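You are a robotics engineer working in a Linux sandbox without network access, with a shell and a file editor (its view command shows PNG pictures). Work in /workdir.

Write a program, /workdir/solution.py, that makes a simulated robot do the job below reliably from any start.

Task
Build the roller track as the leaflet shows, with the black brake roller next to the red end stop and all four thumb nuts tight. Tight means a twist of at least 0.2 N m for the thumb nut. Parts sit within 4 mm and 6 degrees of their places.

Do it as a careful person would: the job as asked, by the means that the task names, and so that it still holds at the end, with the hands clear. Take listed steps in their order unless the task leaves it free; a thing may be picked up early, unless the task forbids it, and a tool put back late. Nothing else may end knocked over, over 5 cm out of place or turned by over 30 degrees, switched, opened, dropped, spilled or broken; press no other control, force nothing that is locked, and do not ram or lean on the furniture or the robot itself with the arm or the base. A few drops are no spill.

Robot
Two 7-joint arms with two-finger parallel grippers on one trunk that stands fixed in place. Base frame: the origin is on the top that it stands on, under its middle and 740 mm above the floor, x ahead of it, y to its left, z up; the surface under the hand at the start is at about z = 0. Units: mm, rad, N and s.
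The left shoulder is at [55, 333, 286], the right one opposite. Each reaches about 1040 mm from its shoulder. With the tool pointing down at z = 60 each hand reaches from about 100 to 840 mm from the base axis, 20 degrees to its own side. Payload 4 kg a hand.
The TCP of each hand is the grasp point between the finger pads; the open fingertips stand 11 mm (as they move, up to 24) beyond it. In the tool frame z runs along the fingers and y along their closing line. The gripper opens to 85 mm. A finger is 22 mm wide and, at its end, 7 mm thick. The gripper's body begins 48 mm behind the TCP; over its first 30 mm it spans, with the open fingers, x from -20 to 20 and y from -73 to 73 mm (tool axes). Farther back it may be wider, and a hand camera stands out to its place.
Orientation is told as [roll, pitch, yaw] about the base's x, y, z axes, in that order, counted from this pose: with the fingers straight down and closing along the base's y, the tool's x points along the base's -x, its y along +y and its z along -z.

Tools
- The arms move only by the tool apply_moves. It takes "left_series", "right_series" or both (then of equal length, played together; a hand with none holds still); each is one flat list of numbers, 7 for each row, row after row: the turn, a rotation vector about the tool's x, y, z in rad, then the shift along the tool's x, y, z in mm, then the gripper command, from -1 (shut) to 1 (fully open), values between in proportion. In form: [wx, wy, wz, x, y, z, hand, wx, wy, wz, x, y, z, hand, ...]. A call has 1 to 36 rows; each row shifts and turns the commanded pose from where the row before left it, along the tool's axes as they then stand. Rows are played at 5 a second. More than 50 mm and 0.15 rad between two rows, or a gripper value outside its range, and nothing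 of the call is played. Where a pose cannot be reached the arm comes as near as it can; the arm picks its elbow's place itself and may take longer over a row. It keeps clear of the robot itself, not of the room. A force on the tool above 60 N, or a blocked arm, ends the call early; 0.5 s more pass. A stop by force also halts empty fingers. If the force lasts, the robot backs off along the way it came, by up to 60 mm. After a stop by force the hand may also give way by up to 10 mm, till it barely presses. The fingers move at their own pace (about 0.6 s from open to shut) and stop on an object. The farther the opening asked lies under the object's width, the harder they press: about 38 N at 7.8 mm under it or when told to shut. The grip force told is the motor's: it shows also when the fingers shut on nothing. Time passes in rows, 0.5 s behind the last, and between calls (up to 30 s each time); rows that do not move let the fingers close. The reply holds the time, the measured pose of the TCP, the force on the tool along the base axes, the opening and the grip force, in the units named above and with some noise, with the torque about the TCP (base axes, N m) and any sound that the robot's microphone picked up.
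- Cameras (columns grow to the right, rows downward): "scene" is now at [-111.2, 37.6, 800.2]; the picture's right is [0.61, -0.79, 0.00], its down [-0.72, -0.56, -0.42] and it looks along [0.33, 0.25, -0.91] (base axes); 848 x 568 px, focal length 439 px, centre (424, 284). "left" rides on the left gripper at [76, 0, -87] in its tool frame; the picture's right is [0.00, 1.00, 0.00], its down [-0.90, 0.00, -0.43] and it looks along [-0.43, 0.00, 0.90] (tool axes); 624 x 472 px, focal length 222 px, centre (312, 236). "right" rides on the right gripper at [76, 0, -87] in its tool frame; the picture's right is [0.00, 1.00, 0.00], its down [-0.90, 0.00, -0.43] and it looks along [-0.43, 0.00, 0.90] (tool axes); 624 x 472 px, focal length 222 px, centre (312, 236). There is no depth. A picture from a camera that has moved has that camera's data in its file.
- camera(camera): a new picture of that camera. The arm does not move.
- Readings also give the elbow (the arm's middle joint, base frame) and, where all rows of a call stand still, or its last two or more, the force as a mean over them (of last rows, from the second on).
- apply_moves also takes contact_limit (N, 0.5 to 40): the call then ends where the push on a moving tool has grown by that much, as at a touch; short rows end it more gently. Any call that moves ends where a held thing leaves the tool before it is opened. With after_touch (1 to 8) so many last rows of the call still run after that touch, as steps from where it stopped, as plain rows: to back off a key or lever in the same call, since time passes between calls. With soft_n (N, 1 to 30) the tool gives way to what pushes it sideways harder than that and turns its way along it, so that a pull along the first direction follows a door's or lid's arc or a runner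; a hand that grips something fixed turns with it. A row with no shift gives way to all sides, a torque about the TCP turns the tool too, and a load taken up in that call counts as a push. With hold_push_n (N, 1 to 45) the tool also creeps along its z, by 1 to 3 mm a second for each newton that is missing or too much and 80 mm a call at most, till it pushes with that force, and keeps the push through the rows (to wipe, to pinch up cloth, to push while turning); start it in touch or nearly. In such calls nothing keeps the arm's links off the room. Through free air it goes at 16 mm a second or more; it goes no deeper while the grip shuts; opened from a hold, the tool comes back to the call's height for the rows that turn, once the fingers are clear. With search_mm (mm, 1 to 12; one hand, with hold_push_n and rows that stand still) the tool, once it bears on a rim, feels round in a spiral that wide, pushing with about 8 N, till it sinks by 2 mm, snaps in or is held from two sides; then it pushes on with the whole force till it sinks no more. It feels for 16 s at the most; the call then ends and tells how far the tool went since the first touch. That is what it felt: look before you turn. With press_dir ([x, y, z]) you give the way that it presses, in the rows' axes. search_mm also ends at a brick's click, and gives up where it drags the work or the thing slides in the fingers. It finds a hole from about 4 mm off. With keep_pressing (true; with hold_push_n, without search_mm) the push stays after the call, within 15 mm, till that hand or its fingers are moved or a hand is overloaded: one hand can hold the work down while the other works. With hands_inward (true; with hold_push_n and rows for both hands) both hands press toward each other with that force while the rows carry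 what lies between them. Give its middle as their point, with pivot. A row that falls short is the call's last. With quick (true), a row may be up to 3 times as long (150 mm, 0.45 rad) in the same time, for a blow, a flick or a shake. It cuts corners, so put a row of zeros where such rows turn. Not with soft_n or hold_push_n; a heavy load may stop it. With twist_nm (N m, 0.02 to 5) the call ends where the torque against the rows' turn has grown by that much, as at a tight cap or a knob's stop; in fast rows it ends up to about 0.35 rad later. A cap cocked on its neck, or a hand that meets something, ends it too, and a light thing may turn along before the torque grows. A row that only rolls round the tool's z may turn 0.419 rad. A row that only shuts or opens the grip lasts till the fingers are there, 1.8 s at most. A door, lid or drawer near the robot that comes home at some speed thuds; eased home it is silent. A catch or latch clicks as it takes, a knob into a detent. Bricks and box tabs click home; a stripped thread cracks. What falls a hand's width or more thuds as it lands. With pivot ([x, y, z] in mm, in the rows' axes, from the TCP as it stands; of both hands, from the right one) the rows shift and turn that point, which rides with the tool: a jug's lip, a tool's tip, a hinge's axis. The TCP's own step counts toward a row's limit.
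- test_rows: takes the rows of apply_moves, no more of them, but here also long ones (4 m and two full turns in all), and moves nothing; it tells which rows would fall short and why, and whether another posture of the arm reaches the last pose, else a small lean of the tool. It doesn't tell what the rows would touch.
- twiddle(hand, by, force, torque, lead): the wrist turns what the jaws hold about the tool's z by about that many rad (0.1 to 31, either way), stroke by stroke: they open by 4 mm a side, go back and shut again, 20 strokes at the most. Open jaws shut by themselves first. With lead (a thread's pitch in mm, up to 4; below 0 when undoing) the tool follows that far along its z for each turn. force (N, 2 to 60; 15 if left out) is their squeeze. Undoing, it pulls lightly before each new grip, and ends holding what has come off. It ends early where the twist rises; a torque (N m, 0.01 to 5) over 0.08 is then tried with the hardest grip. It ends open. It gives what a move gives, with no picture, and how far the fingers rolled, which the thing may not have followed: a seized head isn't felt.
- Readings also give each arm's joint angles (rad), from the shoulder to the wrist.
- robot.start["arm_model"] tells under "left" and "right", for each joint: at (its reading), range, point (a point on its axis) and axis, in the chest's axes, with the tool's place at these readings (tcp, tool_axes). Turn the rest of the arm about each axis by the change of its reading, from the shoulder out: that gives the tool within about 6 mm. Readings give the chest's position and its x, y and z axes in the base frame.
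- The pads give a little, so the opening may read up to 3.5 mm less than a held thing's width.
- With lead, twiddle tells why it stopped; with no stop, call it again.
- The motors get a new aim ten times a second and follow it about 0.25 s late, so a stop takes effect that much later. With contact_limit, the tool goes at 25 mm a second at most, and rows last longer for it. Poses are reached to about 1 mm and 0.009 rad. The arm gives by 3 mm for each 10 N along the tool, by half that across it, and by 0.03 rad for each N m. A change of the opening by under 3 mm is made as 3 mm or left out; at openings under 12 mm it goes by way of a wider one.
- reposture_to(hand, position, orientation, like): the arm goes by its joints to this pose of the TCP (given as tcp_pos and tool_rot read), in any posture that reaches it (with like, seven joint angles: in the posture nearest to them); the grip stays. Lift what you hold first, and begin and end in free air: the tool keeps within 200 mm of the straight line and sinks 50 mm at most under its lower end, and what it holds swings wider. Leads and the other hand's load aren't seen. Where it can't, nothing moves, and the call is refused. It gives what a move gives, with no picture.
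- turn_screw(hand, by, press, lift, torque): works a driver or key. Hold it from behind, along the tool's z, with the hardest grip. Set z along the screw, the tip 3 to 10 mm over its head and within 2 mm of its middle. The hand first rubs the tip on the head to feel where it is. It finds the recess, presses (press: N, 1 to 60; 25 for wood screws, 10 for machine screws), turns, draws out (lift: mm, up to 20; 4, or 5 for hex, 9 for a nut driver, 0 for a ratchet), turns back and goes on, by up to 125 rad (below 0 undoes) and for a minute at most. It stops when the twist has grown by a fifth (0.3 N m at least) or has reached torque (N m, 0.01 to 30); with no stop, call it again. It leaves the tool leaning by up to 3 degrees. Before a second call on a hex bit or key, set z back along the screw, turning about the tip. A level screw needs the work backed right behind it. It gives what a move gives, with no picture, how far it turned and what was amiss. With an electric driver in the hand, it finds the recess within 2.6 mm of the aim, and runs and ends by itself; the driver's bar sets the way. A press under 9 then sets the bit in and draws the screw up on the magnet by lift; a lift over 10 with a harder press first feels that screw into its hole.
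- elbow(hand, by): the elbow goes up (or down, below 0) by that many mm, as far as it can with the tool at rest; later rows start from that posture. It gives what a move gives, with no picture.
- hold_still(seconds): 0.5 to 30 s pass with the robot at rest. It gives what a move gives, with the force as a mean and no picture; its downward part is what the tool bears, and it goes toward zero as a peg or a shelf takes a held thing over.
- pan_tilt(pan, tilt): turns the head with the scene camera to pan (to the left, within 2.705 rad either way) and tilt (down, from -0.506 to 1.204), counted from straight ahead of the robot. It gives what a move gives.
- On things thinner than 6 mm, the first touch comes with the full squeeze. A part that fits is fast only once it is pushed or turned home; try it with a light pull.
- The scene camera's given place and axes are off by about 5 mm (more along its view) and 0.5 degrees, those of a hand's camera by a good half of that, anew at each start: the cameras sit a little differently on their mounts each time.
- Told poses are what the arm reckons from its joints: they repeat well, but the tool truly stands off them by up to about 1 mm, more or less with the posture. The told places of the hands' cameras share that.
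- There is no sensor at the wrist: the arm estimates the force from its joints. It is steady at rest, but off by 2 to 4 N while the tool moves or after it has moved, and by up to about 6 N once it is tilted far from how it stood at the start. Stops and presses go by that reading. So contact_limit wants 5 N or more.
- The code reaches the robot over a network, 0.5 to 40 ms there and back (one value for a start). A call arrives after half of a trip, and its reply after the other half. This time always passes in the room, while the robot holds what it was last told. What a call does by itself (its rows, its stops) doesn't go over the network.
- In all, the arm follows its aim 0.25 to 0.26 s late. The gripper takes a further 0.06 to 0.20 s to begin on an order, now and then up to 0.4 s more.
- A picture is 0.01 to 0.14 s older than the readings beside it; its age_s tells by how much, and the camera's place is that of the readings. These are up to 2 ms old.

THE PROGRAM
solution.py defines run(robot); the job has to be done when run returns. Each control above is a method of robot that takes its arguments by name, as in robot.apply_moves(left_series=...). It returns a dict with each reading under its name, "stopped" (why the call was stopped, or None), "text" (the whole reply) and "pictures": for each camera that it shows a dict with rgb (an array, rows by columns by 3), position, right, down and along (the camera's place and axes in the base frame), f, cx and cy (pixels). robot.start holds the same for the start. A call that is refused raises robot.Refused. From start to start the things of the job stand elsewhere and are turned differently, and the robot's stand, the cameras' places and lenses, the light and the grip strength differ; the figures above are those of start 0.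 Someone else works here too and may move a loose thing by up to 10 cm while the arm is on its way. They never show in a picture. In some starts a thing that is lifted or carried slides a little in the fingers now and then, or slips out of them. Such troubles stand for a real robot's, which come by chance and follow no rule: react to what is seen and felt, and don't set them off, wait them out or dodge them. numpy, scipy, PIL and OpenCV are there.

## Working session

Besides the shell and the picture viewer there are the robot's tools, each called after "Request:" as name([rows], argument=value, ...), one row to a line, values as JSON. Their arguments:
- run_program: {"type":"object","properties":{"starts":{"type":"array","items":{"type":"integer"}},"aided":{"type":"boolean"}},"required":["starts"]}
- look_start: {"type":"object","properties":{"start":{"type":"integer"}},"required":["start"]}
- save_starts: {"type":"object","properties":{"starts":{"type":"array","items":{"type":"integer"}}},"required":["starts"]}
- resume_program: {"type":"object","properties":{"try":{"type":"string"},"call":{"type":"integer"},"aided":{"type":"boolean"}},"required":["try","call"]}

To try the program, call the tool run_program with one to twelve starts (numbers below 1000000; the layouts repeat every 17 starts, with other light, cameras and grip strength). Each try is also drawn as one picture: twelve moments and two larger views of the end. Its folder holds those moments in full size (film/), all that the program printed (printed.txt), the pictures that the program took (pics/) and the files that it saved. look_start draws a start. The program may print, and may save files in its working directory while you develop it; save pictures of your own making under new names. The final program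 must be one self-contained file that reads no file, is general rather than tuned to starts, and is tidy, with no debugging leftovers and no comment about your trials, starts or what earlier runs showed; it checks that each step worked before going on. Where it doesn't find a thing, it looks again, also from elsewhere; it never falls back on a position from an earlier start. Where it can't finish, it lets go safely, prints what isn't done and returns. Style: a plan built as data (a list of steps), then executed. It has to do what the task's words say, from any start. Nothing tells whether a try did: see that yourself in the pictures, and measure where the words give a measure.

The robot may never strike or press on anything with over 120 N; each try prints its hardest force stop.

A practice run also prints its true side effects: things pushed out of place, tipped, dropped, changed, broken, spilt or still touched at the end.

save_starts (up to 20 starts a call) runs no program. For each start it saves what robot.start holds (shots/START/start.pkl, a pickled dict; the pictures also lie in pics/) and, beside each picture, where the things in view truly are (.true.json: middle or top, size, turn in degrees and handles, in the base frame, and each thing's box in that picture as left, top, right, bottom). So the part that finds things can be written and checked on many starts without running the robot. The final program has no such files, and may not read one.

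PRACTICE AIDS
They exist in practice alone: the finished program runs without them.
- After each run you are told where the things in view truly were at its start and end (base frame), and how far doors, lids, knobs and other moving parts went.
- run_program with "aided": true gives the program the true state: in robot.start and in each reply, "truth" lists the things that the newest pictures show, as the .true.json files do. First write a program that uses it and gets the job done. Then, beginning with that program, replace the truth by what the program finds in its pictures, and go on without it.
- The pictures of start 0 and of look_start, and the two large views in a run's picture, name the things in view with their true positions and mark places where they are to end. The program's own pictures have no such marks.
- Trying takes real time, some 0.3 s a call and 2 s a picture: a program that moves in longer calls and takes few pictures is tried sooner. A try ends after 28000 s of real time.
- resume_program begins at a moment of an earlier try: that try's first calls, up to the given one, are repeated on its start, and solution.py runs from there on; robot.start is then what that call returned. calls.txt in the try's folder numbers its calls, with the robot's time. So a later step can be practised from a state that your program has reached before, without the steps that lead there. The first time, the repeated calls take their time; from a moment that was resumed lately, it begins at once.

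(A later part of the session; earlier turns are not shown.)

```bash
cd /workdir && ls && wc -l src/* && cat src/10_base.py src/15_shapes.py src/20_view.py
```

```text
_e.py
_res.py
_t.py
a1.py
a2.py
a3.py
a4.py
a5.py
a6.py
a7.py
a8.py
build.py
c13.pkl
c13b.pkl
cs.py
dev.py
dv.py
e1.py
ed.py
ev.py
frames.pkl
geo.py
lay.pkl
lay.py
lg.sh
m1.py
m7.pkl
mock.py
mont.py
pics
res.py
runs
shots
sol.py
solution.py
src
src_013
src_016
start0
state007.pkl
t1.py
t10.py
t2.py
t3.py
t4.py
t5.py
t6.py
t7.py
t8.py
t9.py
v
x1.py
x2.py
x3.py
x4.py
x5.py
xlib.py
   98 src/10_base.py
  155 src/15_shapes.py
  123 src/20_view.py
  105 src/30_search.py
  176 src/40_fit.py
   49 src/45_room.py
  238 src/50_arm.py
  717 src/60_job.py
 1661 total
"""Build the roller track: rollers, brake roller, end stop, guide rails and thumb nuts.

The frame is found in the pictures and serves to calibrate each hand's camera. Each part is then
measured where it lies, again in the fingers, and once more in its place. Units: mm, rad, N.
"""
from collections import deque
from contextlib import suppress
from dataclasses import dataclass, replace
from functools import cached_property
from itertools import groupby, islice, product

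import cv2
import numpy as np
from scipy.sparse.csgraph import dijkstra
from scipy.spatial.transform import Rotation

HANDS = ("left", "right")
UP = np.array([0.0, 0.0, 1.0])
TOOL_DOWN = np.diag([-1.0, 1.0, -1.0])


class Trouble(Exception):
    """A step did not work out."""


# ---------------------------------------------------------------- poses

def turn(vector):
    return cv2.Rodrigues(np.asarray(vector, float))[0]


def turn_vector(matrix):
    return Rotation.from_matrix(matrix).as_rotvec()


def wrap(angle):
    return (angle + np.pi) % (2 * np.pi) - np.pi


def pose(position, rotation=np.eye(3)):
    matrix = np.eye(4)
    matrix[:3, :3], matrix[:3, 3] = rotation, position
    return matrix


def flat_pose(x, y, z, yaw=0.0):
    return pose([x, y, z], turn(UP * yaw))


def pitched(angle):
    return pose([0, 0, 0], turn([0, angle, 0]))


def tool_pose(x, y, z, yaw, lean=0.0):
    """Fingers down. The camera's side is opposite to yaw; lean swings it over the fingers."""
    return pose([x, y, z], turn(UP * yaw) @ turn([0, lean, 0]) @ TOOL_DOWN)


def inverse(matrix):
    return pose(-matrix[:3, :3].T @ matrix[:3, 3], matrix[:3, :3].T)


def apply(matrix, points):
    return np.asarray(points, float) @ matrix[:3, :3].T + matrix[:3, 3]


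def nudge(step):
    """The pose of a shift and a turn, given as six numbers."""
    return pose(step[:3], turn(step[3:6]))


def raised(matrix, by):
    return pose(UP * by) @ matrix


def heading(matrix):
    """Direction of the pose's x axis in plan."""
    return np.arctan2(matrix[1, 0], matrix[0, 0])


def tool_yaw(matrix):
    return np.arctan2(-matrix[..., 0, 1], matrix[..., 1, 1])


def apart(a, b):
    """Distance of two poses in plan."""
    return np.hypot(*(a[:2, 3] - b[:2, 3]))


def angle_between(a, b):
    return np.linalg.norm(turn_vector(a[:3, :3].T @ b[:3, :3]))


def ride(poses, points):
    """The points as each of several poses carries them."""
    return points @ np.swapaxes(poses[:, :3, :3], 1, 2) + poses[:, None, :3, 3]


# ---------------------------------------------------------------- the kit (mm)

def box(x0, x1, y0, y1, z0, z1):
    return np.array([[x, y, z] for x in (x0, x1) for y in (y0, y1) for z in (z0, z1)], float)


def rod(radius, start, end, axis):
    """Corners of a cylinder along the x (0) or z (2) axis."""
    angles = np.linspace(0, 2 * np.pi, 32, endpoint=False)
    rim = radius * np.stack([np.cos(angles), np.sin(angles)], 1)
    return np.vstack([np.insert(rim, axis, at, 1) for at in (start, end)])


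def grid(xs, ys, zs):
    return np.array([[x, y, z] for x in xs for y in ys for z in zs], float)


# The frame's x runs toward the end stop; its origin is on the table.
BAR_Y, BAR_TOP, BAR_END = 69.0, 40.0, 169.5
SLOTS = (-125.0, -75.0, -25.0, 25.0, 75.0, 115.0)
STUD_X, STUD_Y, STUD_TOP = 152.0, 68.0, 62.0
STUDS = [(x, y) for x in (-STUD_X, STUD_X) for y in (-STUD_Y, STUD_Y)]
TEETH = list(zip([-BAR_END] + [x + 5.2 for x in SLOTS], [x - 5.2 for x in SLOTS] + [BAR_END]))
FRAME_TOPS = [box(x0, x1, y - 10, y + 10, BAR_TOP, BAR_TOP)[::2]
              for x0, x1 in TEETH for y in (-BAR_Y, BAR_Y)]


def frame_model(_):
    return [("metal", FRAME_TOPS, [])]


def stud_model(_):
    shank = np.vstack([rod(2.8, 50, STUD_TOP - 3, 2), rod(1.4, STUD_TOP, STUD_TOP, 2)])
    return [("neutral", [shank], [rod(4, 48, 48, 2)])]


@dataclass(frozen=True, eq=False)
class Part:
    """A kind of part in one way of lying. Its origin is its middle, its x runs along it and its z is up."""
    name: str
    colour: str
    solids: list         # what shows of it in that colour
    half: tuple          # half length, width and height of its body
    levels: tuple        # heights of its middle where it may lie: first on the table, then on the frame
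    held_width: float
    opening: float       # of the fingers on their way to it
    tip_level: float     # of the fingertips when they hold it
    offsets: tuple = (0,)    # of the grip along it, toward the hand's camera; the first is the best
    leans: tuple = (0.0, -0.2, 0.2, -0.4, 0.4)
    symmetry: int = 2        # equal positions in a full turn
    upright: "Part" = None   # if it has fallen over: the kind that it is
    tipped: float = 0.0      # rad by which a nut has fallen over, about its y

    def model(self, eye):
        """(colour, solids, solids that hide them) for a camera at eye, in the part's axes."""
        if self is NUT:
            return [(self.colour, self.solids, [rod(13.4, -8, -4, 2)]), ("brass", [rod(5.55, 8, 8, 2)], [])]
        if self.tipped and apply(pitched(-self.tipped), eye)[2] > 0.4 * np.linalg.norm(eye):
            return [(self.colour, self.solids, []), ("brass", [apply(pitched(self.tipped), rod(5.55, 5, 5, 2))], [])]
        if self in ROLLERS and abs(eye[0]) > self.half[0] + 2:
            face = [rod(14, *[np.copysign(self.half[0], eye[0])] * 2, 0)]
            return [(self.colour, self.solids, face), ("not_" + self.colour, face, [])]
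        return [(self.colour, self.solids, [])]

    @cached_property
    def body(self):
        _, width, height = self.half
        return self.solids + [rod(width, -height, height, 2)] * (self is NUT)

    @cached_property
    def spheres(self):
        """Rows of x, y, z and radius that cover it."""
        length = 0 if NUT in (self, self.upright) else max(self.half[0] - 8, 62)
        return np.array([[x, 0, 0, max(self.half[1:])] for x in np.linspace(-length, length, int(length / 12) + 2)])

    @cached_property
    def turns(self):
        return np.array([flat_pose(0, 0, 0, 2 * np.pi * k / self.symmetry) for k in range(self.symmetry)])

    def grip(self, offset, lean):
        """The tool's pose in the part's axes."""
        return (tool_pose(-offset, 0, self.tip_level + 6 + 9 * abs(np.sin(lean)), 0, lean)
                @ flat_pose(0, 0, 6 - finger_tip(self.held_width)))

    @cached_property
    def grips(self):
        """All grips that differ, each with its cost."""
        return [(flat_pose(0, 0, 0, yaw) @ self.grip(offset, lean), 0.5 * rank + 2.5 * abs(lean))
                for rank, offset in enumerate(self.offsets) for lean in self.leans
                for yaw in ((0, np.pi) if self.symmetry == 1 else (0,))]


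def on_its_side(part, offset):
    """A long part that has fallen over; the fingers take it by its top and its foot."""
    length, width, height = part.half
    return Part(part.name, part.colour, [apply(ON_SIDE, solid) for solid in part.solids], (length, height, width),
                (width, BAR_TOP + width), 2 * height - 0.5, 2 * height + 14, 2 - width, (offset,),
                symmetry=1, upright=part)


def tipped_nut(angle, level):
    """A nut that has fallen over; its origin is the middle of its knurled wheel, at that level."""
    solids = [apply(pitched(angle), solid) for solid in (rod(13.3, -5, 5, 2), rod(7.5, -11, -5, 2))]
    return replace(NUT, solids=solids, half=(13, 13, level), levels=(level, 40 + level), opening=40,
                   tip_level=max(1.5 - level, -9), leans=(-0.3, -0.45, 0.7), upright=NUT, tipped=angle)


ON_SIDE = nudge([0, 0, 0, np.pi / 2, 0, 0])
ROLLER = Part("track roller", "blue", [rod(13.9, -53.6, 53.6, 0)], (53.6, 14, 14), (20, 32, 48), 28, 33.5, -8)
BRAKE = replace(ROLLER, name="brake roller", colour="black")
ROLLERS = (ROLLER, BRAKE)
STOP = Part("end stop", "red", [box(-55.3, 55.3, -8, 8, -26, 24.7), box(-72, 72, -4, 4, -14, -1.3)],
            (55, 8, 26), (26, 40, 56), 16, 28, 3)
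RAIL = Part("guide rail", "yellow",
            [box(-165.3, 165.3, -10.5, 10.5, -16, -8.2), box(-107.6, 107.6, -5.5, 5.5, -9, 15.5)],
            (165, 10, 16), (16, 56, 72), 12, 24, -4, offsets=(55, 78, 30))
NUT = Part("thumb nut", "nut", [rod(13.4, 8, 8, 2)], (13, 13, 8), (8, 48, 62), 26, 36, -4, symmetry=16)
UPSIDE_DOWN = tipped_nut(np.pi, 5)
FALLEN = [on_its_side(STOP, 30), on_its_side(RAIL, 55), UPSIDE_DOWN,
          replace(tipped_nut(np.pi / 2, 13.3), symmetry=1), replace(tipped_nut(np.pi / 4, 13), symmetry=1)]

# The hand camera in the tool's axes, as it is meant to be mounted.
MOUNT = pose([76.2, 0, -86.5], turn([0, -0.4448, 0]) @ turn([0, 0, np.pi / 2]))
UPPER_ARM, FOREARM, WRIST = 420.8, 314.3, 309.5    # from the shoulder to the elbow, to the wrist, to the TCP


def finger_tip(width):
    """How far the fingertips stand beyond the TCP."""
    return np.sqrt(57.5 ** 2 - (width / 2 - 5.7) ** 2) - 33


def gripper_solids(width):
    half, tip = width / 2, finger_tip(width)
    solids = [box(-38, 38, -22, 22, -80, -66), box(-30, 30, -38, 38, -80, -64)]
    for side in (-1, 1):
        def link(x, y0, y1, z0, z1):
            return box(-x, x, side * y0, side * y1, z0, z1)
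        solids += [link(11.5, half - 0.5, half + 8, tip - 38, tip + 0.5),
                   np.vstack([link(14, half, half + 12, tip - 34, tip - 30),
                              link(14, half, half + 32, tip - 57, tip - 46)]),
                   np.vstack([link(20, half, half + 14, tip - 46, tip - 39), link(20, 6, 22, -78, -76)]),
                   np.vstack([link(14, half + 10, half + 32, tip - 57, tip - 46), link(14, 25, 69, -88, -66)])]
    return solids


def hand_spheres(width):
    """Rows of x, y, z and radius that cover the gripper, its camera and the wrist."""
    half, tip = width / 2, finger_tip(width)
    rows = [[0, 0, -z, 47] for z in range(100, 320, 40)] + [[80, 0, -97, 28], [48, 0, -112, 30]]
    for side in (-1, 1):
        rows += [[0, side * (half + 4), tip - 9, 12], [0, side * (half + 4), tip - 28, 12],
                 [0, side * (half + 15), tip - 51, 19], [0, side * 46, -76, 23], [45, side * 18, -165, 34]]
    return np.array(rows, float)


# ---------------------------------------------------------------- pictures

HUES = {"blue": (-1, 0, 1), "not_blue": (1, 0, -1), "yellow": (1, 0, -1), "red": (1, -1, 0)}


def ramp(value, low, high):
    return np.clip((value - low) / (high - low), 0, 1)


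class View:
    """A picture with its camera's pose and with colour maps that take the green mat as reference."""

    def __init__(self, picture, tcp=None, width=None, mount=MOUNT):
        """A hand's picture comes with the TCP's position, the opening and the camera's true mount."""
        axes = Rotation.from_matrix(np.stack([picture[name] for name in ("right", "down", "along")], 1))
        self.camera, self.tool, self.width = pose(picture["position"], axes.as_matrix()), None, width
        if tcp is not None:
            self.tool = pose(tcp, axes.as_matrix() @ MOUNT[:3, :3].T)
            self.camera = self.tool @ mount
        self.focal = picture["f"]
        self.centre = np.array([picture["cx"], picture["cy"]]) - 0.5
        self.rgb = np.asarray(picture["rgb"], np.float32)
        self.shape = self.rgb.shape[:2]
        self.sights = [self]  # with any picture from beside it that adds depth
        self.found = {}       # part: where it lies in this picture
        self.outdated = []    # places that a later picture has shown

    def project(self, points, camera=None):
        local = apply(inverse(self.camera if camera is None else camera), points)
        return self.centre + self.focal * local[..., :2] / np.maximum(local[..., 2:], 1e-3)

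    def on_level(self, pixels, z):
        plane = (np.asarray(pixels, float) - self.centre) / self.focal
        ray = np.concatenate([plane, np.ones_like(plane[..., :1])], -1) @ self.camera[:3, :3].T
        return self.camera[:3, 3] + ray * (z - self.camera[2, 3]) / np.minimum(ray[..., 2:], -1e-3)

    @staticmethod
    def sample(image, pixels):
        """Bilinear values at an array (rows, columns, 2) of pixels; zero outside the picture."""
        pixels = np.clip(pixels, -9, 9999).astype(np.float32)
        return cv2.remap(image, pixels[..., 0], pixels[..., 1], cv2.INTER_LINEAR)

    def values(self, image, points):
        return self.sample(image, self.project(points)[None])[0]

    @cached_property
    def smooth(self):
        return cv2.GaussianBlur(self.rgb, (0, 0), 0.7)

    @cached_property
    def tones(self):
        """Logarithmic redness, blueness and brightness; all three are zero on the mat."""
        log = np.log(self.smooth + 4)
        tones = np.stack([log[..., 0] - log[..., 1], log[..., 2] - log[..., 1], log[..., 1]], -1)
        few = tones[::3, ::3].reshape(-1, 3)
        mat = np.array([-0.29, -0.12, 4.7])
        for spread in ([0.13, 0.13, 1.0], [0.06, 0.06, 0.8], [0.05, 0.05, 0.7]):
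            near = (np.abs(few - mat) < spread).all(1)
            if near.sum() > 200:
                mat = np.median(few[near], 0)
        return np.moveaxis(tones - mat.astype(np.float32), -1, 0)

    @cached_property
    def free(self):
        """One where the gripper does not hide the scene."""
        free = np.ones(self.shape, np.float32)
        if self.tool is not None:
            for solid in gripper_solids(self.width):
                hull = cv2.convexHull(self.project(apply(self.tool, solid)).astype(np.float32))
                cv2.fillConvexPoly(free, np.round(hull).astype(np.int32), 0)
        return free

    @cached_property
    def mat(self):
        red, blue, light = self.tones
        return ramp(np.hypot(red, blue), 0.19, 0.11) * ramp(light, -1.6, -1.2)

    @cached_property
    def neutral(self):
        red, blue, _ = self.tones
        return ramp(np.hypot(red - 0.24, blue - 0.16), 0.21, 0.12)

    @cached_property
    def metal(self):
        return self.neutral * ramp(self.tones[2], -0.7, -0.4)

    @cached_property
    def black(self):
        return self.neutral * ramp(self.tones[2], -0.15, -0.5)

    @cached_property
    def yellow(self):
        red, blue, _ = self.tones
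        return ramp(blue, -0.2, -0.5) * ramp(red, 0.85, 0.65) * ramp(red, 0.1, 0.25)

    @cached_property
    def red(self):
        return ramp(self.tones[0], 0.6, 0.9)

    @cached_property
    def blue(self):
        return ramp(self.tones[1], 0.33, 0.5) * ramp(self.tones[0], 0.3, 0.15)

    @cached_property
    def nut(self):
        return self.neutral * ramp(self.tones[2], 0.5, 0.1)

    @cached_property
    def brass(self):
        red, blue, light = self.tones
        return ramp(blue - 0.3 * ramp(light, 0.3, 0.7), 0.02, -0.2) * ramp(red, 0.15, 0.3)

    def colour(self, name):
        return 1 - getattr(self, name[4:]) if name.startswith("not_") else getattr(self, name)

    @staticmethod
    def contrast(name, inside, outside):
        """Strength of an edge of that colour. Strong colours go by hue alone, which shadows don't mislead."""
        if name not in HUES:
            return np.linalg.norm(inside - outside, axis=-1)
        return np.maximum((inside - outside) @ HUES[name], 0)
```

```bash
cd /workdir && cat src/30_search.py src/40_fit.py
```

```text
# ---------------------------------------------------------------- coarse search in plan

class Window:
    """A rectangle of the table, cut into cells; rows are x and columns y."""

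    def __init__(self, x, y, half_x, half_y, cell=4.0):
        self.cell = cell
        self.xs, self.ys = np.arange(x - half_x, x + half_x, cell), np.arange(y - half_y, y + half_y, cell)
        self.points = grid(self.xs, self.ys, [0]).reshape(len(self.xs), len(self.ys), 3)

    def show(self, view, image, z):
        """The image as seen from above on the level z."""
        return view.sample(image * view.free, view.project(self.points + UP * z))

    def values(self, cells, points):
        index = np.round((points[..., :2] - self.points[0, 0, :2]) / self.cell).astype(int)
        return cells[np.clip(index[..., 0], 0, len(self.xs) - 1), np.clip(index[..., 1], 0, len(self.ys) - 1)]

    def inside(self, placed, half_x, half_y):
        local = np.abs(apply(inverse(placed), self.points))
        return (local[..., 0] < half_x) & (local[..., 1] < half_y)

    def pale(self, views, z):
        """One where the views show something pale, minus one where they show the mat."""
        seen = sum(self.show(view, np.ones(view.shape, np.float32), z) for view in views)
        return sum(self.show(view, view.metal - view.mat, z) for view in views) / np.maximum(seen, 1)

    def best_places(self, cells, pattern, yaws, count=1, spacing=30.0):
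        """Slide and turn a pattern, a list of (points, weight), over a map. Returns (score, pose) pairs."""
        reach = int(max(np.hypot(*points[:, :2].T).max() for points, _ in pattern) / self.cell) + 2
        best = np.full(cells.shape, -9.0, np.float32)
        best_yaw = np.zeros_like(best)
        for yaw in yaws:
            kernel = np.zeros((2 * reach + 1,) * 2, np.float32)
            for points, weight in pattern:
                index = np.round(apply(flat_pose(0, 0, 0, yaw), points)[:, :2] / self.cell).astype(int) + reach
                np.add.at(kernel, tuple(index.T), weight / len(points))
            score = cv2.filter2D(cells, -1, kernel, borderType=cv2.BORDER_CONSTANT)
            best_yaw[score > best] = yaw
            best = np.maximum(best, score)
        places = []
        for _ in range(count):
            i, j = np.unravel_index(best.argmax(), best.shape)
            places.append((float(best[i, j]), flat_pose(self.xs[i], self.ys[j], 0, float(best_yaw[i, j]))))
            best[self.inside(places[-1][1], *np.broadcast_to(spacing, 2))] = -9
        return places


TABLE = Window(350, 100, 550, 1000)


def search_frame(views):
    along = np.arange(-165, 166, 3)
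    bars = grid(along, (-75, -69, -63, 63, 69, 75), [0])
    beside = np.vstack([grid(along, (-96, -90, 90, 96), [0]), grid(along[14:-14], (-44, -38, 38, 44), [0]),
                        grid((-190, -184, 184, 190), np.arange(-78, 79, 3), [0])])
    pattern = [(bars, 0.5), (beside, -0.5)]
    return TABLE.best_places(TABLE.pale(views, BAR_TOP), pattern, np.radians(np.arange(0, 180, 2)))[0]


def search_leaflets(views, window, frame, back, count):
    """The middles of the lower edges of leaflets; their x points into them. back: bearing of the wall."""
    along = np.arange(-205, 206, 4)
    pattern = [(grid((4, 10, 16, 30), along, [0]), 0.4), (grid((-16, -10, -4), along, [0]), -0.4),
               (grid((4, 10), (-202, -196, -190, 190, 196, 202), [0]), 0.1),
               (grid((0, 6), (-232, -226, -220, 220, 226, 232), [0]), -0.1)]
    pale = window.pale(views, 0) * ~window.inside(frame, 180, 88)
    return window.best_places(pale, pattern, back + np.radians(np.arange(-30, 31, 2)), count, (400, 300))


def search_nuts(view):
    """Likely places of nuts as (score, pose): they show as a brass spot within a grey ring."""
    _, _, stats, centres = cv2.connectedComponentsWithStats((view.brass * view.free > 0.4).astype(np.uint8))
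    tops = view.on_level(centres[1:][stats[1:, cv2.CC_STAT_AREA] >= 4], 2 * NUT.half[2])
    grey = view.nut * view.free
    places = [(view.values(grey, top + rod(10.5, 0, 0, 2)).mean(), flat_pose(*top[:2], NUT.half[2])) for top in tops]
    return sorted(places, key=lambda place: -place[0])[:8]


def search_fallen_nuts(view, level):
    """Likely places of nuts in any position as (score, pose): grey patches of the right size on the mat."""
    patches = (np.maximum(view.nut, view.brass) * view.free > 0.5).astype(np.uint8)
    _, _, stats, centres = cv2.connectedComponentsWithStats(cv2.morphologyEx(patches, cv2.MORPH_OPEN, np.ones((3, 3))))
    middles = view.on_level(centres[1:], level)
    scale = view.focal / apply(inverse(view.camera), middles)[:, 2]
    areas, spans = stats[1:, cv2.CC_STAT_AREA] / scale ** 2, stats[1:, 2:4].max(1) / scale
    return [(view.values(view.mat, middle + rod(25, 0, 0, 2)).mean(), pose(middle))
            for middle in middles[(areas > 250) & (areas < 1100) & (spans < 48)]]


def search_part(view, part, window, allowed):
    """Likely places of a long part as (score, pose), the best first. allowed: the cells where it may lie."""
    level = part.levels[0]
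    colour = window.show(view, view.colour(part.colour), level)
    cells = np.where(allowed, colour / np.maximum(colour + window.show(view, view.mat, level), 0.8), 0)
    length, width, _ = part.half
    along, across = np.arange(-length + 4, length - 3, 2.0), np.linspace(-0.6, 0.6, 5) * width
    ends = np.outer((-1, 1), length + np.array([14, 19])).ravel()
    sides = np.outer((-1, 1), width + np.array([6] if part in ROLLERS else [13, 17])).ravel()
    pattern = [(grid(along, across, [0]), 1.0), (grid(ends, across, [0]), -0.4), (grid(along, sides, [0]), -0.6)]
    yaws = np.arange(0, np.pi, min(0.1, 6 / length))
    places = window.best_places(cells.astype(np.float32), pattern, yaws, 8, (1.6 * length, width + 10))
    return [(score, raised(place, level)) for score, place in places]


# ---------------------------------------------------------------- fitting outlines

def hulls_of(view, solids, placed, camera=None):
    """For each convex solid in front of the camera: its outline's corners in the model and in pixels."""
    to_camera = inverse(view.camera if camera is None else camera) @ placed
    for solid in solids:
        if apply(to_camera, solid)[:, 2].min() > 15:
            pixels = view.project(apply(placed, solid), camera)
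            order = cv2.convexHull(pixels.astype(np.float32), returnPoints=False)[:, 0]
            yield solid[order], pixels[order]


def silhouette(view, things, grow=0):
    """Mask of (solids, pose) pairs."""
    mask = np.zeros(view.shape, np.float32)
    for solids, placed in things:
        for _, pixels in hulls_of(view, solids, placed):
            cv2.fillConvexPoly(mask, np.round(np.clip(pixels, -9999, 9999) * 8).astype(np.int32), 1, shift=3)
    return cv2.dilate(mask, np.ones((2 * grow + 1,) * 2, np.uint8)) if grow else mask


def outline(view, solids, placed, clear, spacing=3.0):
    """Points along the visible outline of a model, with their outward normals in the picture."""
    hulls = list(hulls_of(view, solids, placed))
    points, normals, owners = [np.zeros((0, 3))], [np.zeros((0, 2))], [np.zeros(0, int)]
    for index, (corners, pixels) in enumerate(hulls):
        sides = np.roll(pixels, -1, 0) - pixels
        lengths = np.hypot(*sides.T) + 1e-9
        marks = np.concatenate([[0], np.cumsum(lengths)])
        at = np.arange(spacing / 2, marks[-1], max(spacing, marks[-1] / 600))
        side = np.searchsorted(marks, at) - 1
        share = ((at - marks[side]) / lengths[side])[:, None]
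        points.append(corners[side] * (1 - share) + np.roll(corners, -1, 0)[side] * share)
        normals.append(sides[side, ::-1] * [1, -1] / lengths[side, None])
        owners.append(np.full(len(at), index))
    points, normals, owners = map(np.concatenate, (points, normals, owners))
    if not len(points):
        return points, normals
    at = view.project(apply(placed, points))
    keep = view.sample(clear, at[None])[0] > 0.99
    keep &= (at > 4).all(1) & (at < np.array(view.shape[::-1]) - 5).all(1)
    for index, (_, pixels) in enumerate(hulls):
        sides = np.roll(pixels, -1, 0) - pixels
        outward = sides[:, ::-1] * [1, -1] / (np.hypot(*sides.T)[:, None] + 1e-9)
        covered = ((at + normals) @ outward.T - (pixels * outward).sum(1)).max(1) < 0
        keep &= ~covered | (owners == index)
    return points[keep], normals[keep]


class Edges:
    """Where the outline of a model was met in one picture."""

    def __init__(self, view, solids, placed, colour, reach, hidden=None):
        clear = view.free if hidden is None else view.free * (1 - hidden)
        clear = cv2.erode(clear, np.ones((5, 5), np.uint8))
        points, normals = outline(view, solids, placed, clear)
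        self.view, self.expected = view, len(points)
        self.points, self.normals, self.targets = points, normals, normals
        if not len(points):
            return
        steps = np.arange(-reach - 2.5, reach + 2.6, 0.5)
        pixels = view.project(apply(placed, points))
        lines = pixels[:, None] + steps[None, :, None] * normals[:, None]
        tint = view.sample(view.smooth, lines)
        slope = view.contrast(colour, tint[:, 4:-6], tint[:, 6:-4])
        member, shown = view.sample(view.colour(colour), lines), view.sample(clear, lines)
        inside, outside = member[:, 1:-9], member[:, 9:-1]
        score = np.sqrt(slope) * inside * (1 - outside * (0.6 if colour == "metal" else 1.0)) * shown[:, 5:-5]
        score *= 1 - 0.4 * (steps[5:-5] / reach) ** 2
        rows, best = np.arange(len(points)), score.argmax(1)
        good = score[rows, best] > 0.9
        last = slope.shape[1] - 2
        for _ in range(2):
            best = np.clip(best, 1, last)
            best = best + np.stack([slope[rows, best + k] for k in (-1, 0, 1)]).argmax(0) - 1
        best = np.clip(best, 1, last)
        left, middle, right = (slope[rows, best + k] for k in (-1, 0, 1))
        fine = np.clip(0.5 * (left - right) / np.minimum(left - 2 * middle + right, -1e-6), -1, 1)
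        found = pixels + (steps[5:-5][best] + 0.5 * fine)[:, None] * normals
        self.points, self.normals, self.targets = points[good], normals[good], found[good]

    def misfit(self, placed, camera=None):
        return ((self.view.project(apply(placed, self.points), camera) - self.targets) * self.normals).sum(1)

    def hits(self, placed, camera=None):
        return int((np.abs(self.misfit(placed, camera)) < 1.0).sum())


def solve(misfit, spread, start, scale, worth=150):
    """Robust least squares for parameters that are expected within spread of zero.

    Neighbouring edge points share their errors, so all together count as worth points at most."""
    x = np.array(start, float) / spread
    for _ in range(5):
        residual = misfit(x * spread)
        slopes = np.stack([misfit((x + 1e-3 * unit) * spread) - residual for unit in np.eye(len(x))], 1) / 1e-3
        weight = worth / max(worth, len(residual)) / (1 + (residual / scale) ** 2) ** 1.5
        x -= np.linalg.solve((slopes.T * weight) @ slopes + np.eye(len(x)), slopes.T @ (weight * residual) + x)
    return x * spread


def fit(view, model, guess, spread, reaches=(8, 5, 3, 2), hidden=()):
    """Refine a pose. spread: six expected errors in the model's axes; hidden: (solids, pose) in the way.

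    Returns the pose, and the share of its visible outline that the pictures bear out."""
    spread = np.maximum(spread, 1e-5)
    layers = [(sight, silhouette(sight, hidden, 1), *layer)
              for sight in view.sights for layer in model(apply(inverse(guess), sight.camera[:3, 3]))]
    step, edges = np.zeros(6), []
    for reach in reaches:
        placed = guess @ nudge(step)
        edges = [Edges(sight, solids, placed, colour, reach, np.maximum(covered, silhouette(sight, [(before, placed)])))
                 for sight, covered, colour, solids, before in layers]
        step = solve(lambda x: np.concatenate([e.misfit(guess @ nudge(x)) for e in edges]), spread, step, reach / 3)
    placed = guess @ nudge(step)
    return placed, sum(e.hits(placed) for e in edges) / (8 + sum(e.expected for e in edges))


def slid(view, part, placed, reach, hidden=()):
    """Slide a long part along itself to where its shape covers the most of its colour."""
    evidence = (view.colour(part.colour) - 0.5) * view.free * (1 - silhouette(view, hidden))
    poses = [placed @ flat_pose(shift, 0, 0) for shift in sorted(np.arange(-reach, reach + 1, 3.0), key=abs)]
    scores = np.array([(silhouette(view, [(part.solids, moved)]) * evidence).sum() for moved in poses])
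    return poses[np.argmax(scores > scores.max() - 0.005 * abs(scores.max()) - 1)]


def filling(view, part, placed, hidden=()):
    """How much of the part's visible shape has its colour."""
    filled, area = 0.0, 3.0
    for sight in view.sights:
        shape = silhouette(sight, [(part.solids, placed)]) * sight.free * (1 - silhouette(sight, hidden))
        colour = sight.colour(part.colour)
        if NUT in (part, part.upright):
            colour = colour - 3 * sight.brass if part is UPSIDE_DOWN else np.maximum(colour, sight.brass)
        filled, area = filled + (shape * colour).sum(), area + shape.sum()
    return float(filled / area)


def stop_end_votes(views, frame):
    """Above zero if the narrow last tooth is at the frame's +x end."""
    votes = 0.0
    for view in views:
        slope = np.hypot(*[np.linalg.norm(np.gradient(view.smooth, axis=k), axis=2) for k in (0, 1)])
        for x, sign in ((109.8, 1), (-130.2, 1), (-109.8, -1), (130.2, -1)):
            for y in (-BAR_Y, BAR_Y):
                points = apply(frame, grid(x + np.arange(-1.5, 1.6, 0.5), y + np.arange(-6, 7, 2), [BAR_TOP]))
                if view.values(view.free, points).min() > 0.9:
                    votes += sign * (np.log(2 + view.values(slope, points).reshape(7, 7).mean(1).max()) - 2)
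    return votes


def calibrate(views, frame, doubt):
    """Find the error of a hand camera's mount together with the frame's pose, which is doubt mm off."""
    spread = np.array([4, 4, 7, 0.006, 0.006, 0.006, doubt, doubt, 0.3, 1e-4, 1e-4, doubt / 200]
                      + [0.3, 0.3, 0.3, 7e-4, 7e-4, 7e-4] * len(views))
    start = [view.camera for view in views]
    x, edges = np.zeros(len(spread)), []

    def cameras(x):
        return [camera @ nudge(x[:6]) @ nudge(x[12 + 6 * i:18 + 6 * i]) for i, camera in enumerate(start)]

    def misfit(x):
        placed = frame @ nudge(x[6:12])
        return np.concatenate([e.misfit(placed, camera) for e, camera in zip(edges, cameras(x))])

    for reach in (10, 8, 5, 3, 2, 2):
        edges = [Edges(view, FRAME_TOPS, frame @ nudge(x[6:12]), "metal", reach) for view in views]
        x = solve(misfit, spread, x, reach / 3, 200 * len(views))
        for view, camera in zip(views, cameras(x)):
            view.camera = camera
    share = (np.abs(misfit(x)) < 1).sum() / max(1, sum(e.expected for e in edges))
    for view, camera in zip(views, start):
        view.camera = camera
    return nudge(x[:6]), frame @ nudge(x[6:12]), share
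```

```bash
cd /workdir && cat src/45_room.py src/50_arm.py
```

```text
# ---------------------------------------------------------------- what stands in the way

class Room:
    """Tall things that hands and loads keep clear of, and the cells where the mat is bare."""

    def __init__(self, shoulders):
        self.posts = np.array([[*shoulder[:2], 52.0] for shoulder in shoulders] + [[10.0, 0.0, 55.0]])
        self.leaflets = []
        self.wall = None
        self.bare = np.zeros(TABLE.points.shape[:2], np.float32)

    def note(self, view):
        """Mat that a view shows is bare; right under a hand's camera, what is not mat is taken."""
        mat = TABLE.show(view, view.mat, 0)
        if view.tool is not None:
            eye = view.camera[:3, 3]
            below = np.linalg.norm(TABLE.points[..., :2] - eye[:2], axis=2) < 0.75 * eye[2]
            self.bare[below & (TABLE.show(view, np.ones(view.shape, np.float32), 0) > 0.99)] = 0
        self.bare = np.maximum(self.bare, mat)

    def find_wall(self, frame):
        """The wall runs along the frame, at the far edge of the mat."""
        back = heading(frame) + np.pi / 2
        if np.cos(back) < 0:
            back = wrap(back + np.pi)
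        depth = apply(inverse(flat_pose(0, 0, 0, back)), TABLE.points[self.bare > 0.8])[:, 0]
        self.wall = flat_pose(0, 0, 0, back) @ flat_pose(np.percentile(depth, 99.7), 0, 0)

    def to_wall(self, points):
        return -apply(inverse(self.wall), points)[..., 0]

    def distance(self, points):
        gaps = [self.to_wall(points)]
        gaps += [np.hypot(points[..., 0] - x, points[..., 1] - y) - radius for x, y, radius in self.posts]
        for leaflet in self.leaflets:
            x, y, z = np.moveaxis(apply(inverse(leaflet), points), -1, 0)
            section = np.maximum(0.342 * z + 0.94 * (np.abs(x - 96) - 96), z - 265)
            beside = np.abs(y) - 210
            gaps.append(np.where((section > 0) & (beside > 0), np.hypot(section, beside), np.maximum(section, beside)))
        return np.min(gaps, 0)

    def clearance(self, tools, spheres):
        """For each tool pose, the least gap between the spheres that ride on it and anything tall."""
        return (self.distance(ride(tools, spheres[:, :3])) - spheres[:, 3]).min(1)

    def is_bare(self, points):
        return TABLE.values(self.bare, points) > 0.4


# ---------------------------------------------------------------- arms

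def between(a, b, step=40.0, angle=0.13):
    """Poses along the straight way from a to b, without a."""
    spin = turn_vector(a[:3, :3].T @ b[:3, :3])
    shift = b[:3, 3] - a[:3, 3]
    count = int(max(1, np.ceil(np.linalg.norm(shift) / step), np.ceil(np.linalg.norm(spin) / angle)))
    return [pose(a[:3, 3] + shift * k / count, a[:3, :3] @ turn(spin * k / count)) for k in range(1, count + 1)]


def row_count(a, b):
    """How many rows lead from one polar place to another; see Arm.polar."""
    radius, bearing, z, spin, roll, pitch = np.moveaxis(b - a, -1, 0)
    shift = np.sqrt(radius ** 2 + (bearing * np.maximum(a[..., 0], b[..., 0])) ** 2 + z ** 2)
    return np.maximum(shift / 45, np.sqrt((bearing + spin) ** 2 + roll ** 2 + pitch ** 2) / 0.135)


def polar_line(a, b, density=1.0):
    return np.linspace(a, b, int(np.ceil(row_count(a, b) * density + 1e-6)) + 1)[1:]


class Arm:
    """One arm: its commanded pose, its readings and its camera."""

    def __init__(self, robot, name, readings):
        self.robot, self.name, self.readings = robot, name, readings
        self.side = 1 if name == "left" else -1
        axis = np.array([*robot.start["arm_model"][name]["point"][0][:2], 0.0])
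        self.shoulder = axis + robot.start["chest position"]
        self.aim, self.opening, self.mount = self.tool, 85.0, MOUNT
        self.first_view = View(robot.start["pictures"][name], self.reading("tcp_pos"), self.width)
        self.load = None      # (part, its pose in the tool's axes)
        self.parked = False

    def reading(self, key):
        return self.readings[f"{self.name}_{key}"]

    @property
    def tool(self):
        rotation = Rotation.from_euler("xyz", self.reading("tool_rot")).as_matrix()
        return pose(self.reading("tcp_pos"), rotation @ TOOL_DOWN)

    @property
    def width(self):
        return self.reading("width")

    @property
    def spheres(self):
        if self.load is None:
            return hand_spheres(self.opening)
        return loaded_spheres(*self.load)

    def holds(self, part):
        return abs(self.width - part.held_width) < 3.5 and self.reading("finger_force") > 8

    def series(self, poses, start, openings=None):
        rows = []
        for goal, opening in zip(poses, openings or [self.opening] * len(poses)):
            step = inverse(start) @ goal
            rows += [*turn_vector(step[:3, :3]), *step[:3, 3], np.clip(opening / 42.5 - 1, -1, 1)]
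            start = goal
        return {f"{self.name}_series": [float(value) for value in rows]}

    def play(self, poses, openings=None, **options):
        """Pass through the poses, one a row. Returns why the arm stopped early, if it did."""
        for first in range(0, len(poses), 36):
            rows = slice(first, first + 36)
            series = self.series(poses[rows], self.aim, openings and openings[rows])
            self.readings.update(self.robot.apply_moves(**series, **options))
            self.aim, last = self.tool, poses[rows][-1]
            if self.readings["stopped"]:
                return self.readings["stopped"]
            if "out of reach" in self.readings["text"]:
                if np.linalg.norm((self.aim - last)[:3, 3]) > 15 or angle_between(self.aim, last) > 0.1:
                    return "out of reach"
            elif "hold_push_n" not in options:
                self.aim = last
        return None

    def follow(self, poses):
        """Move through free air."""
        stopped = self.play(poses)
        if stopped:
            raise Trouble(stopped)

    def line(self, goal, step=30.0):
        self.follow(between(self.aim, goal, step))

    def ease(self, goal):
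        """Move gently, until the hand meets something."""
        return self.play(between(self.aim, goal, 5.0), contact_limit=12)

    def lower(self, z):
        return self.ease(raised(self.aim, z - self.tool[2, 3]))

    def is_caught(self):
        """Pull the load up gently, to feel whether something holds it."""
        return bool(self.ease(raised(self.aim, 12)))

    def sink(self, z):
        """Lower the load to a height; where it meets a rim, press and feel round for the way in."""
        self.lower(z - 2)
        for search in ({}, {"search_mm": 4}):
            if self.tool[2, 3] > z + 3 and self.holds(self.load[0]):
                self.play([self.aim] * 4, hold_push_n=8, press_dir=(-self.aim[2, :3]).tolist(), **search)
        return self.tool[2, 3] - z

    def reach_down(self, z):
        """Lower the open fingers to a height. Where they wedge beside a neighbour, they spread to make room."""
        for _ in range(3):
            self.lower(z)
            if self.tool[2, 3] < z + 3:
                return
            self.play([self.aim] * 2, [self.opening + 6, self.opening])
        raise Trouble("the fingers came down on something")

    def grip(self, opening):
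        self.opening = opening
        self.play([self.aim])

    def settle(self, goal, near, points=((-20, 0, 20), (20, 0, 20))):
        """Go to a pose in free air until points that ride on the tool are near enough in plan."""
        self.line(goal)
        for attempt in range(7):
            off = np.linalg.norm((apply(self.tool, points) - apply(goal, points))[:, :2], axis=1).max()
            if off < near * (1 + attempt / 6):
                return
            target = self.aim @ inverse(self.tool) @ goal    # the joints only answer to steps of some size
            self.follow(between(self.aim, target @ nudge([0, 0, -3, 0.015, 0.015, 0.025])) + [target] * 2)
        if off > 3:
            raise Trouble("the hand did not come to its place")

    def look(self):
        picture = self.robot.camera(camera=self.name)["pictures"][self.name]
        return View(picture, self.reading("tcp_pos"), self.width, self.mount)

    def sees(self, tools, points):
        """For each tool pose, the share of the points that the hand's camera would show."""
        view = self.first_view
        local = ride(np.linalg.inv(tools @ self.mount), points)
        return view.sample(view.free, view.project(local, np.eye(4))).mean(1)

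    # Around its shoulder the hand is placed by radius, bearing, height, yaw from the bearing, and two tilts.
    def polar(self, tools):
        x, y = (tools[:, :2, 3] - self.shoulder[:2]).T
        bearing, yaw = np.arctan2(y, x), tool_yaw(tools)
        tilt = turn_vector(Rotation.from_rotvec(np.outer(-yaw, UP)).as_matrix() @ tools[:, :3, :3] @ TOOL_DOWN)
        return np.column_stack([np.hypot(x, y), bearing, tools[:, 2, 3], (yaw - bearing) % (2 * np.pi), tilt[:, :2]])

    def polar_now(self):
        place = self.polar(self.aim[None])[0]
        by_wrist = np.pi - self.side * self.reading("joint angles")[6]
        place[3] = by_wrist + wrap(place[3] - by_wrist)
        return place

    def from_polar(self, places):
        radius, bearing, z, spin, roll, pitch = np.asarray(places, float).T
        rotation = Rotation.from_rotvec(np.outer(bearing + spin, UP)) \
            * Rotation.from_rotvec(np.column_stack([roll, pitch, 0 * z]))
        tools = np.tile(np.eye(4), (len(z), 1, 1))
        tools[:, :3, :3] = rotation.as_matrix() @ TOOL_DOWN
        tools[:, :2, 3] = self.shoulder[:2] + np.column_stack([np.cos(bearing), np.sin(bearing)]) * radius[:, None]
        tools[:, 2, 3] = z
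        return tools

    def leeway(self, tools):
        """How far each pose lies within the arm's range: one or more is comfortable, below zero is out."""
        wrist = tools[:, :3, 3] - WRIST * tools[:, :3, 2] - self.shoulder
        reach, bearing = np.linalg.norm(wrist, axis=1), np.arctan2(wrist[:, 1], wrist[:, 0])
        spin = (tool_yaw(tools) - bearing) % (2 * np.pi)
        upright = np.arctan2(np.hypot(*wrist[:, :2].T), wrist[:, 2]) - np.arccos(np.minimum(
            (UPPER_ARM ** 2 + reach ** 2 - FOREARM ** 2) / (2 * UPPER_ARM * reach), 1))
        return np.min([np.maximum(upright / 0.2, 0.1), (reach - 256) / 60, (724 - reach) / 60, (np.hypot(*wrist[:, :2].T) - 160) / 60,
                       (np.pi - 0.2 - np.abs(spin - np.pi)) / 0.6, (2.7 - np.abs(bearing)) / 0.3], 0)

    def can_pass(self, poses, later=False):
        """Ask the robot whether the hand can go through these poses; later, the other arm will be elsewhere."""
        places = np.vstack([self.polar_now(), self.polar(np.array(poses))])
        way = np.vstack([polar_line(a, b, 0.3) for a, b in zip(places, places[1:])])[:36]
        try:
            text = self.robot.test_rows(**self.series(self.from_polar(way), self.aim))["text"]
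        except self.robot.Refused:
            return True
        return "fall short" not in text or later and "the other arm" in text


# ---------------------------------------------------------------- ways and grips

def loaded_spheres(part, hold):
    return np.vstack([hand_spheres(part.held_width), np.column_stack([apply(hold, part.spheres[:, :3]), part.spheres[:, 3]])])


def effort(arm, room, tools, spheres):
    """Cost of each pose: zero where it is easy, infinite where it is out of reach or touches something tall."""
    leeway, gap = arm.leeway(tools), room.clearance(tools, spheres)
    body = spheres[spheres[:, 2] < -70]
    gap[(ride(tools, body[:, :3])[..., 2] - body[:, 3]).min(1) < 12] = 0    # it would come too near the table
    cost = ramp(leeway, 1, 0) ** 2 + 2 * ramp(gap, 40, 0) ** 2
    return np.where((leeway > 0) & (gap > 4), cost, np.inf)


def route(arm, room, start, goal):
    """Poses along a short, low way between two polar places that keeps clear of everything tall."""
    ends, spheres = np.array([start, goal]), arm.spheres
    gaps, leeway = room.clearance(arm.from_polar(ends), spheres), arm.leeway(arm.from_polar(ends)).min()

    def allowed(places):
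        tools = arm.from_polar(places)
        needed = np.minimum((gaps + 6 * row_count(places[:, None], ends)).min(1), 30) - 2
        return (room.clearance(tools, spheres) > needed) & (arm.leeway(tools) > min(leeway, 0) - 0.05)

    random = np.random.default_rng(0)
    for count in (0, 80, 400):
        vias = start + random.random((count, 6)) * (goal - start)
        vias += random.normal(size=(count, 6)) * [80, 0.25, 0, 0.6, 0, 0]
        vias[::3, 0] = random.uniform(165, 300, len(vias[::3]))
        vias[:, 2] += random.exponential(count / 4, count) * (random.random(count) < 0.5)
        vias = vias[(np.abs(vias[:, 3] - np.pi) < np.pi) & (vias[:, 2] < 430)]
        nodes = np.vstack([ends, vias[allowed(vias)]]) if count else ends
        costs = row_count(nodes[:, None], nodes) + 1.5 + (nodes[:, None, 2] + nodes[:, 2] - ends[:, 2].sum()).clip(0) / 60
        clear = set()
        for _ in range(4 * count + 1):
            lengths, after = dijkstra(costs, indices=1, return_predecessors=True)
            if np.isinf(lengths[0]):
                break
            legs = [(0, after[0])]
            while legs[-1][1] != 1:
                legs.append((legs[-1][1], after[legs[-1][1]]))
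            for i, j in set(legs) - clear:
                if allowed(polar_line(nodes[i], nodes[j], 2)).all():
                    clear.add((i, j))
                else:
                    costs[i, j] = costs[j, i] = np.inf
            if clear.issuperset(legs):
                return list(arm.from_polar(np.vstack([polar_line(nodes[i], nodes[j]) for i, j in legs])))
    raise Trouble("no clear way for the arm")
```

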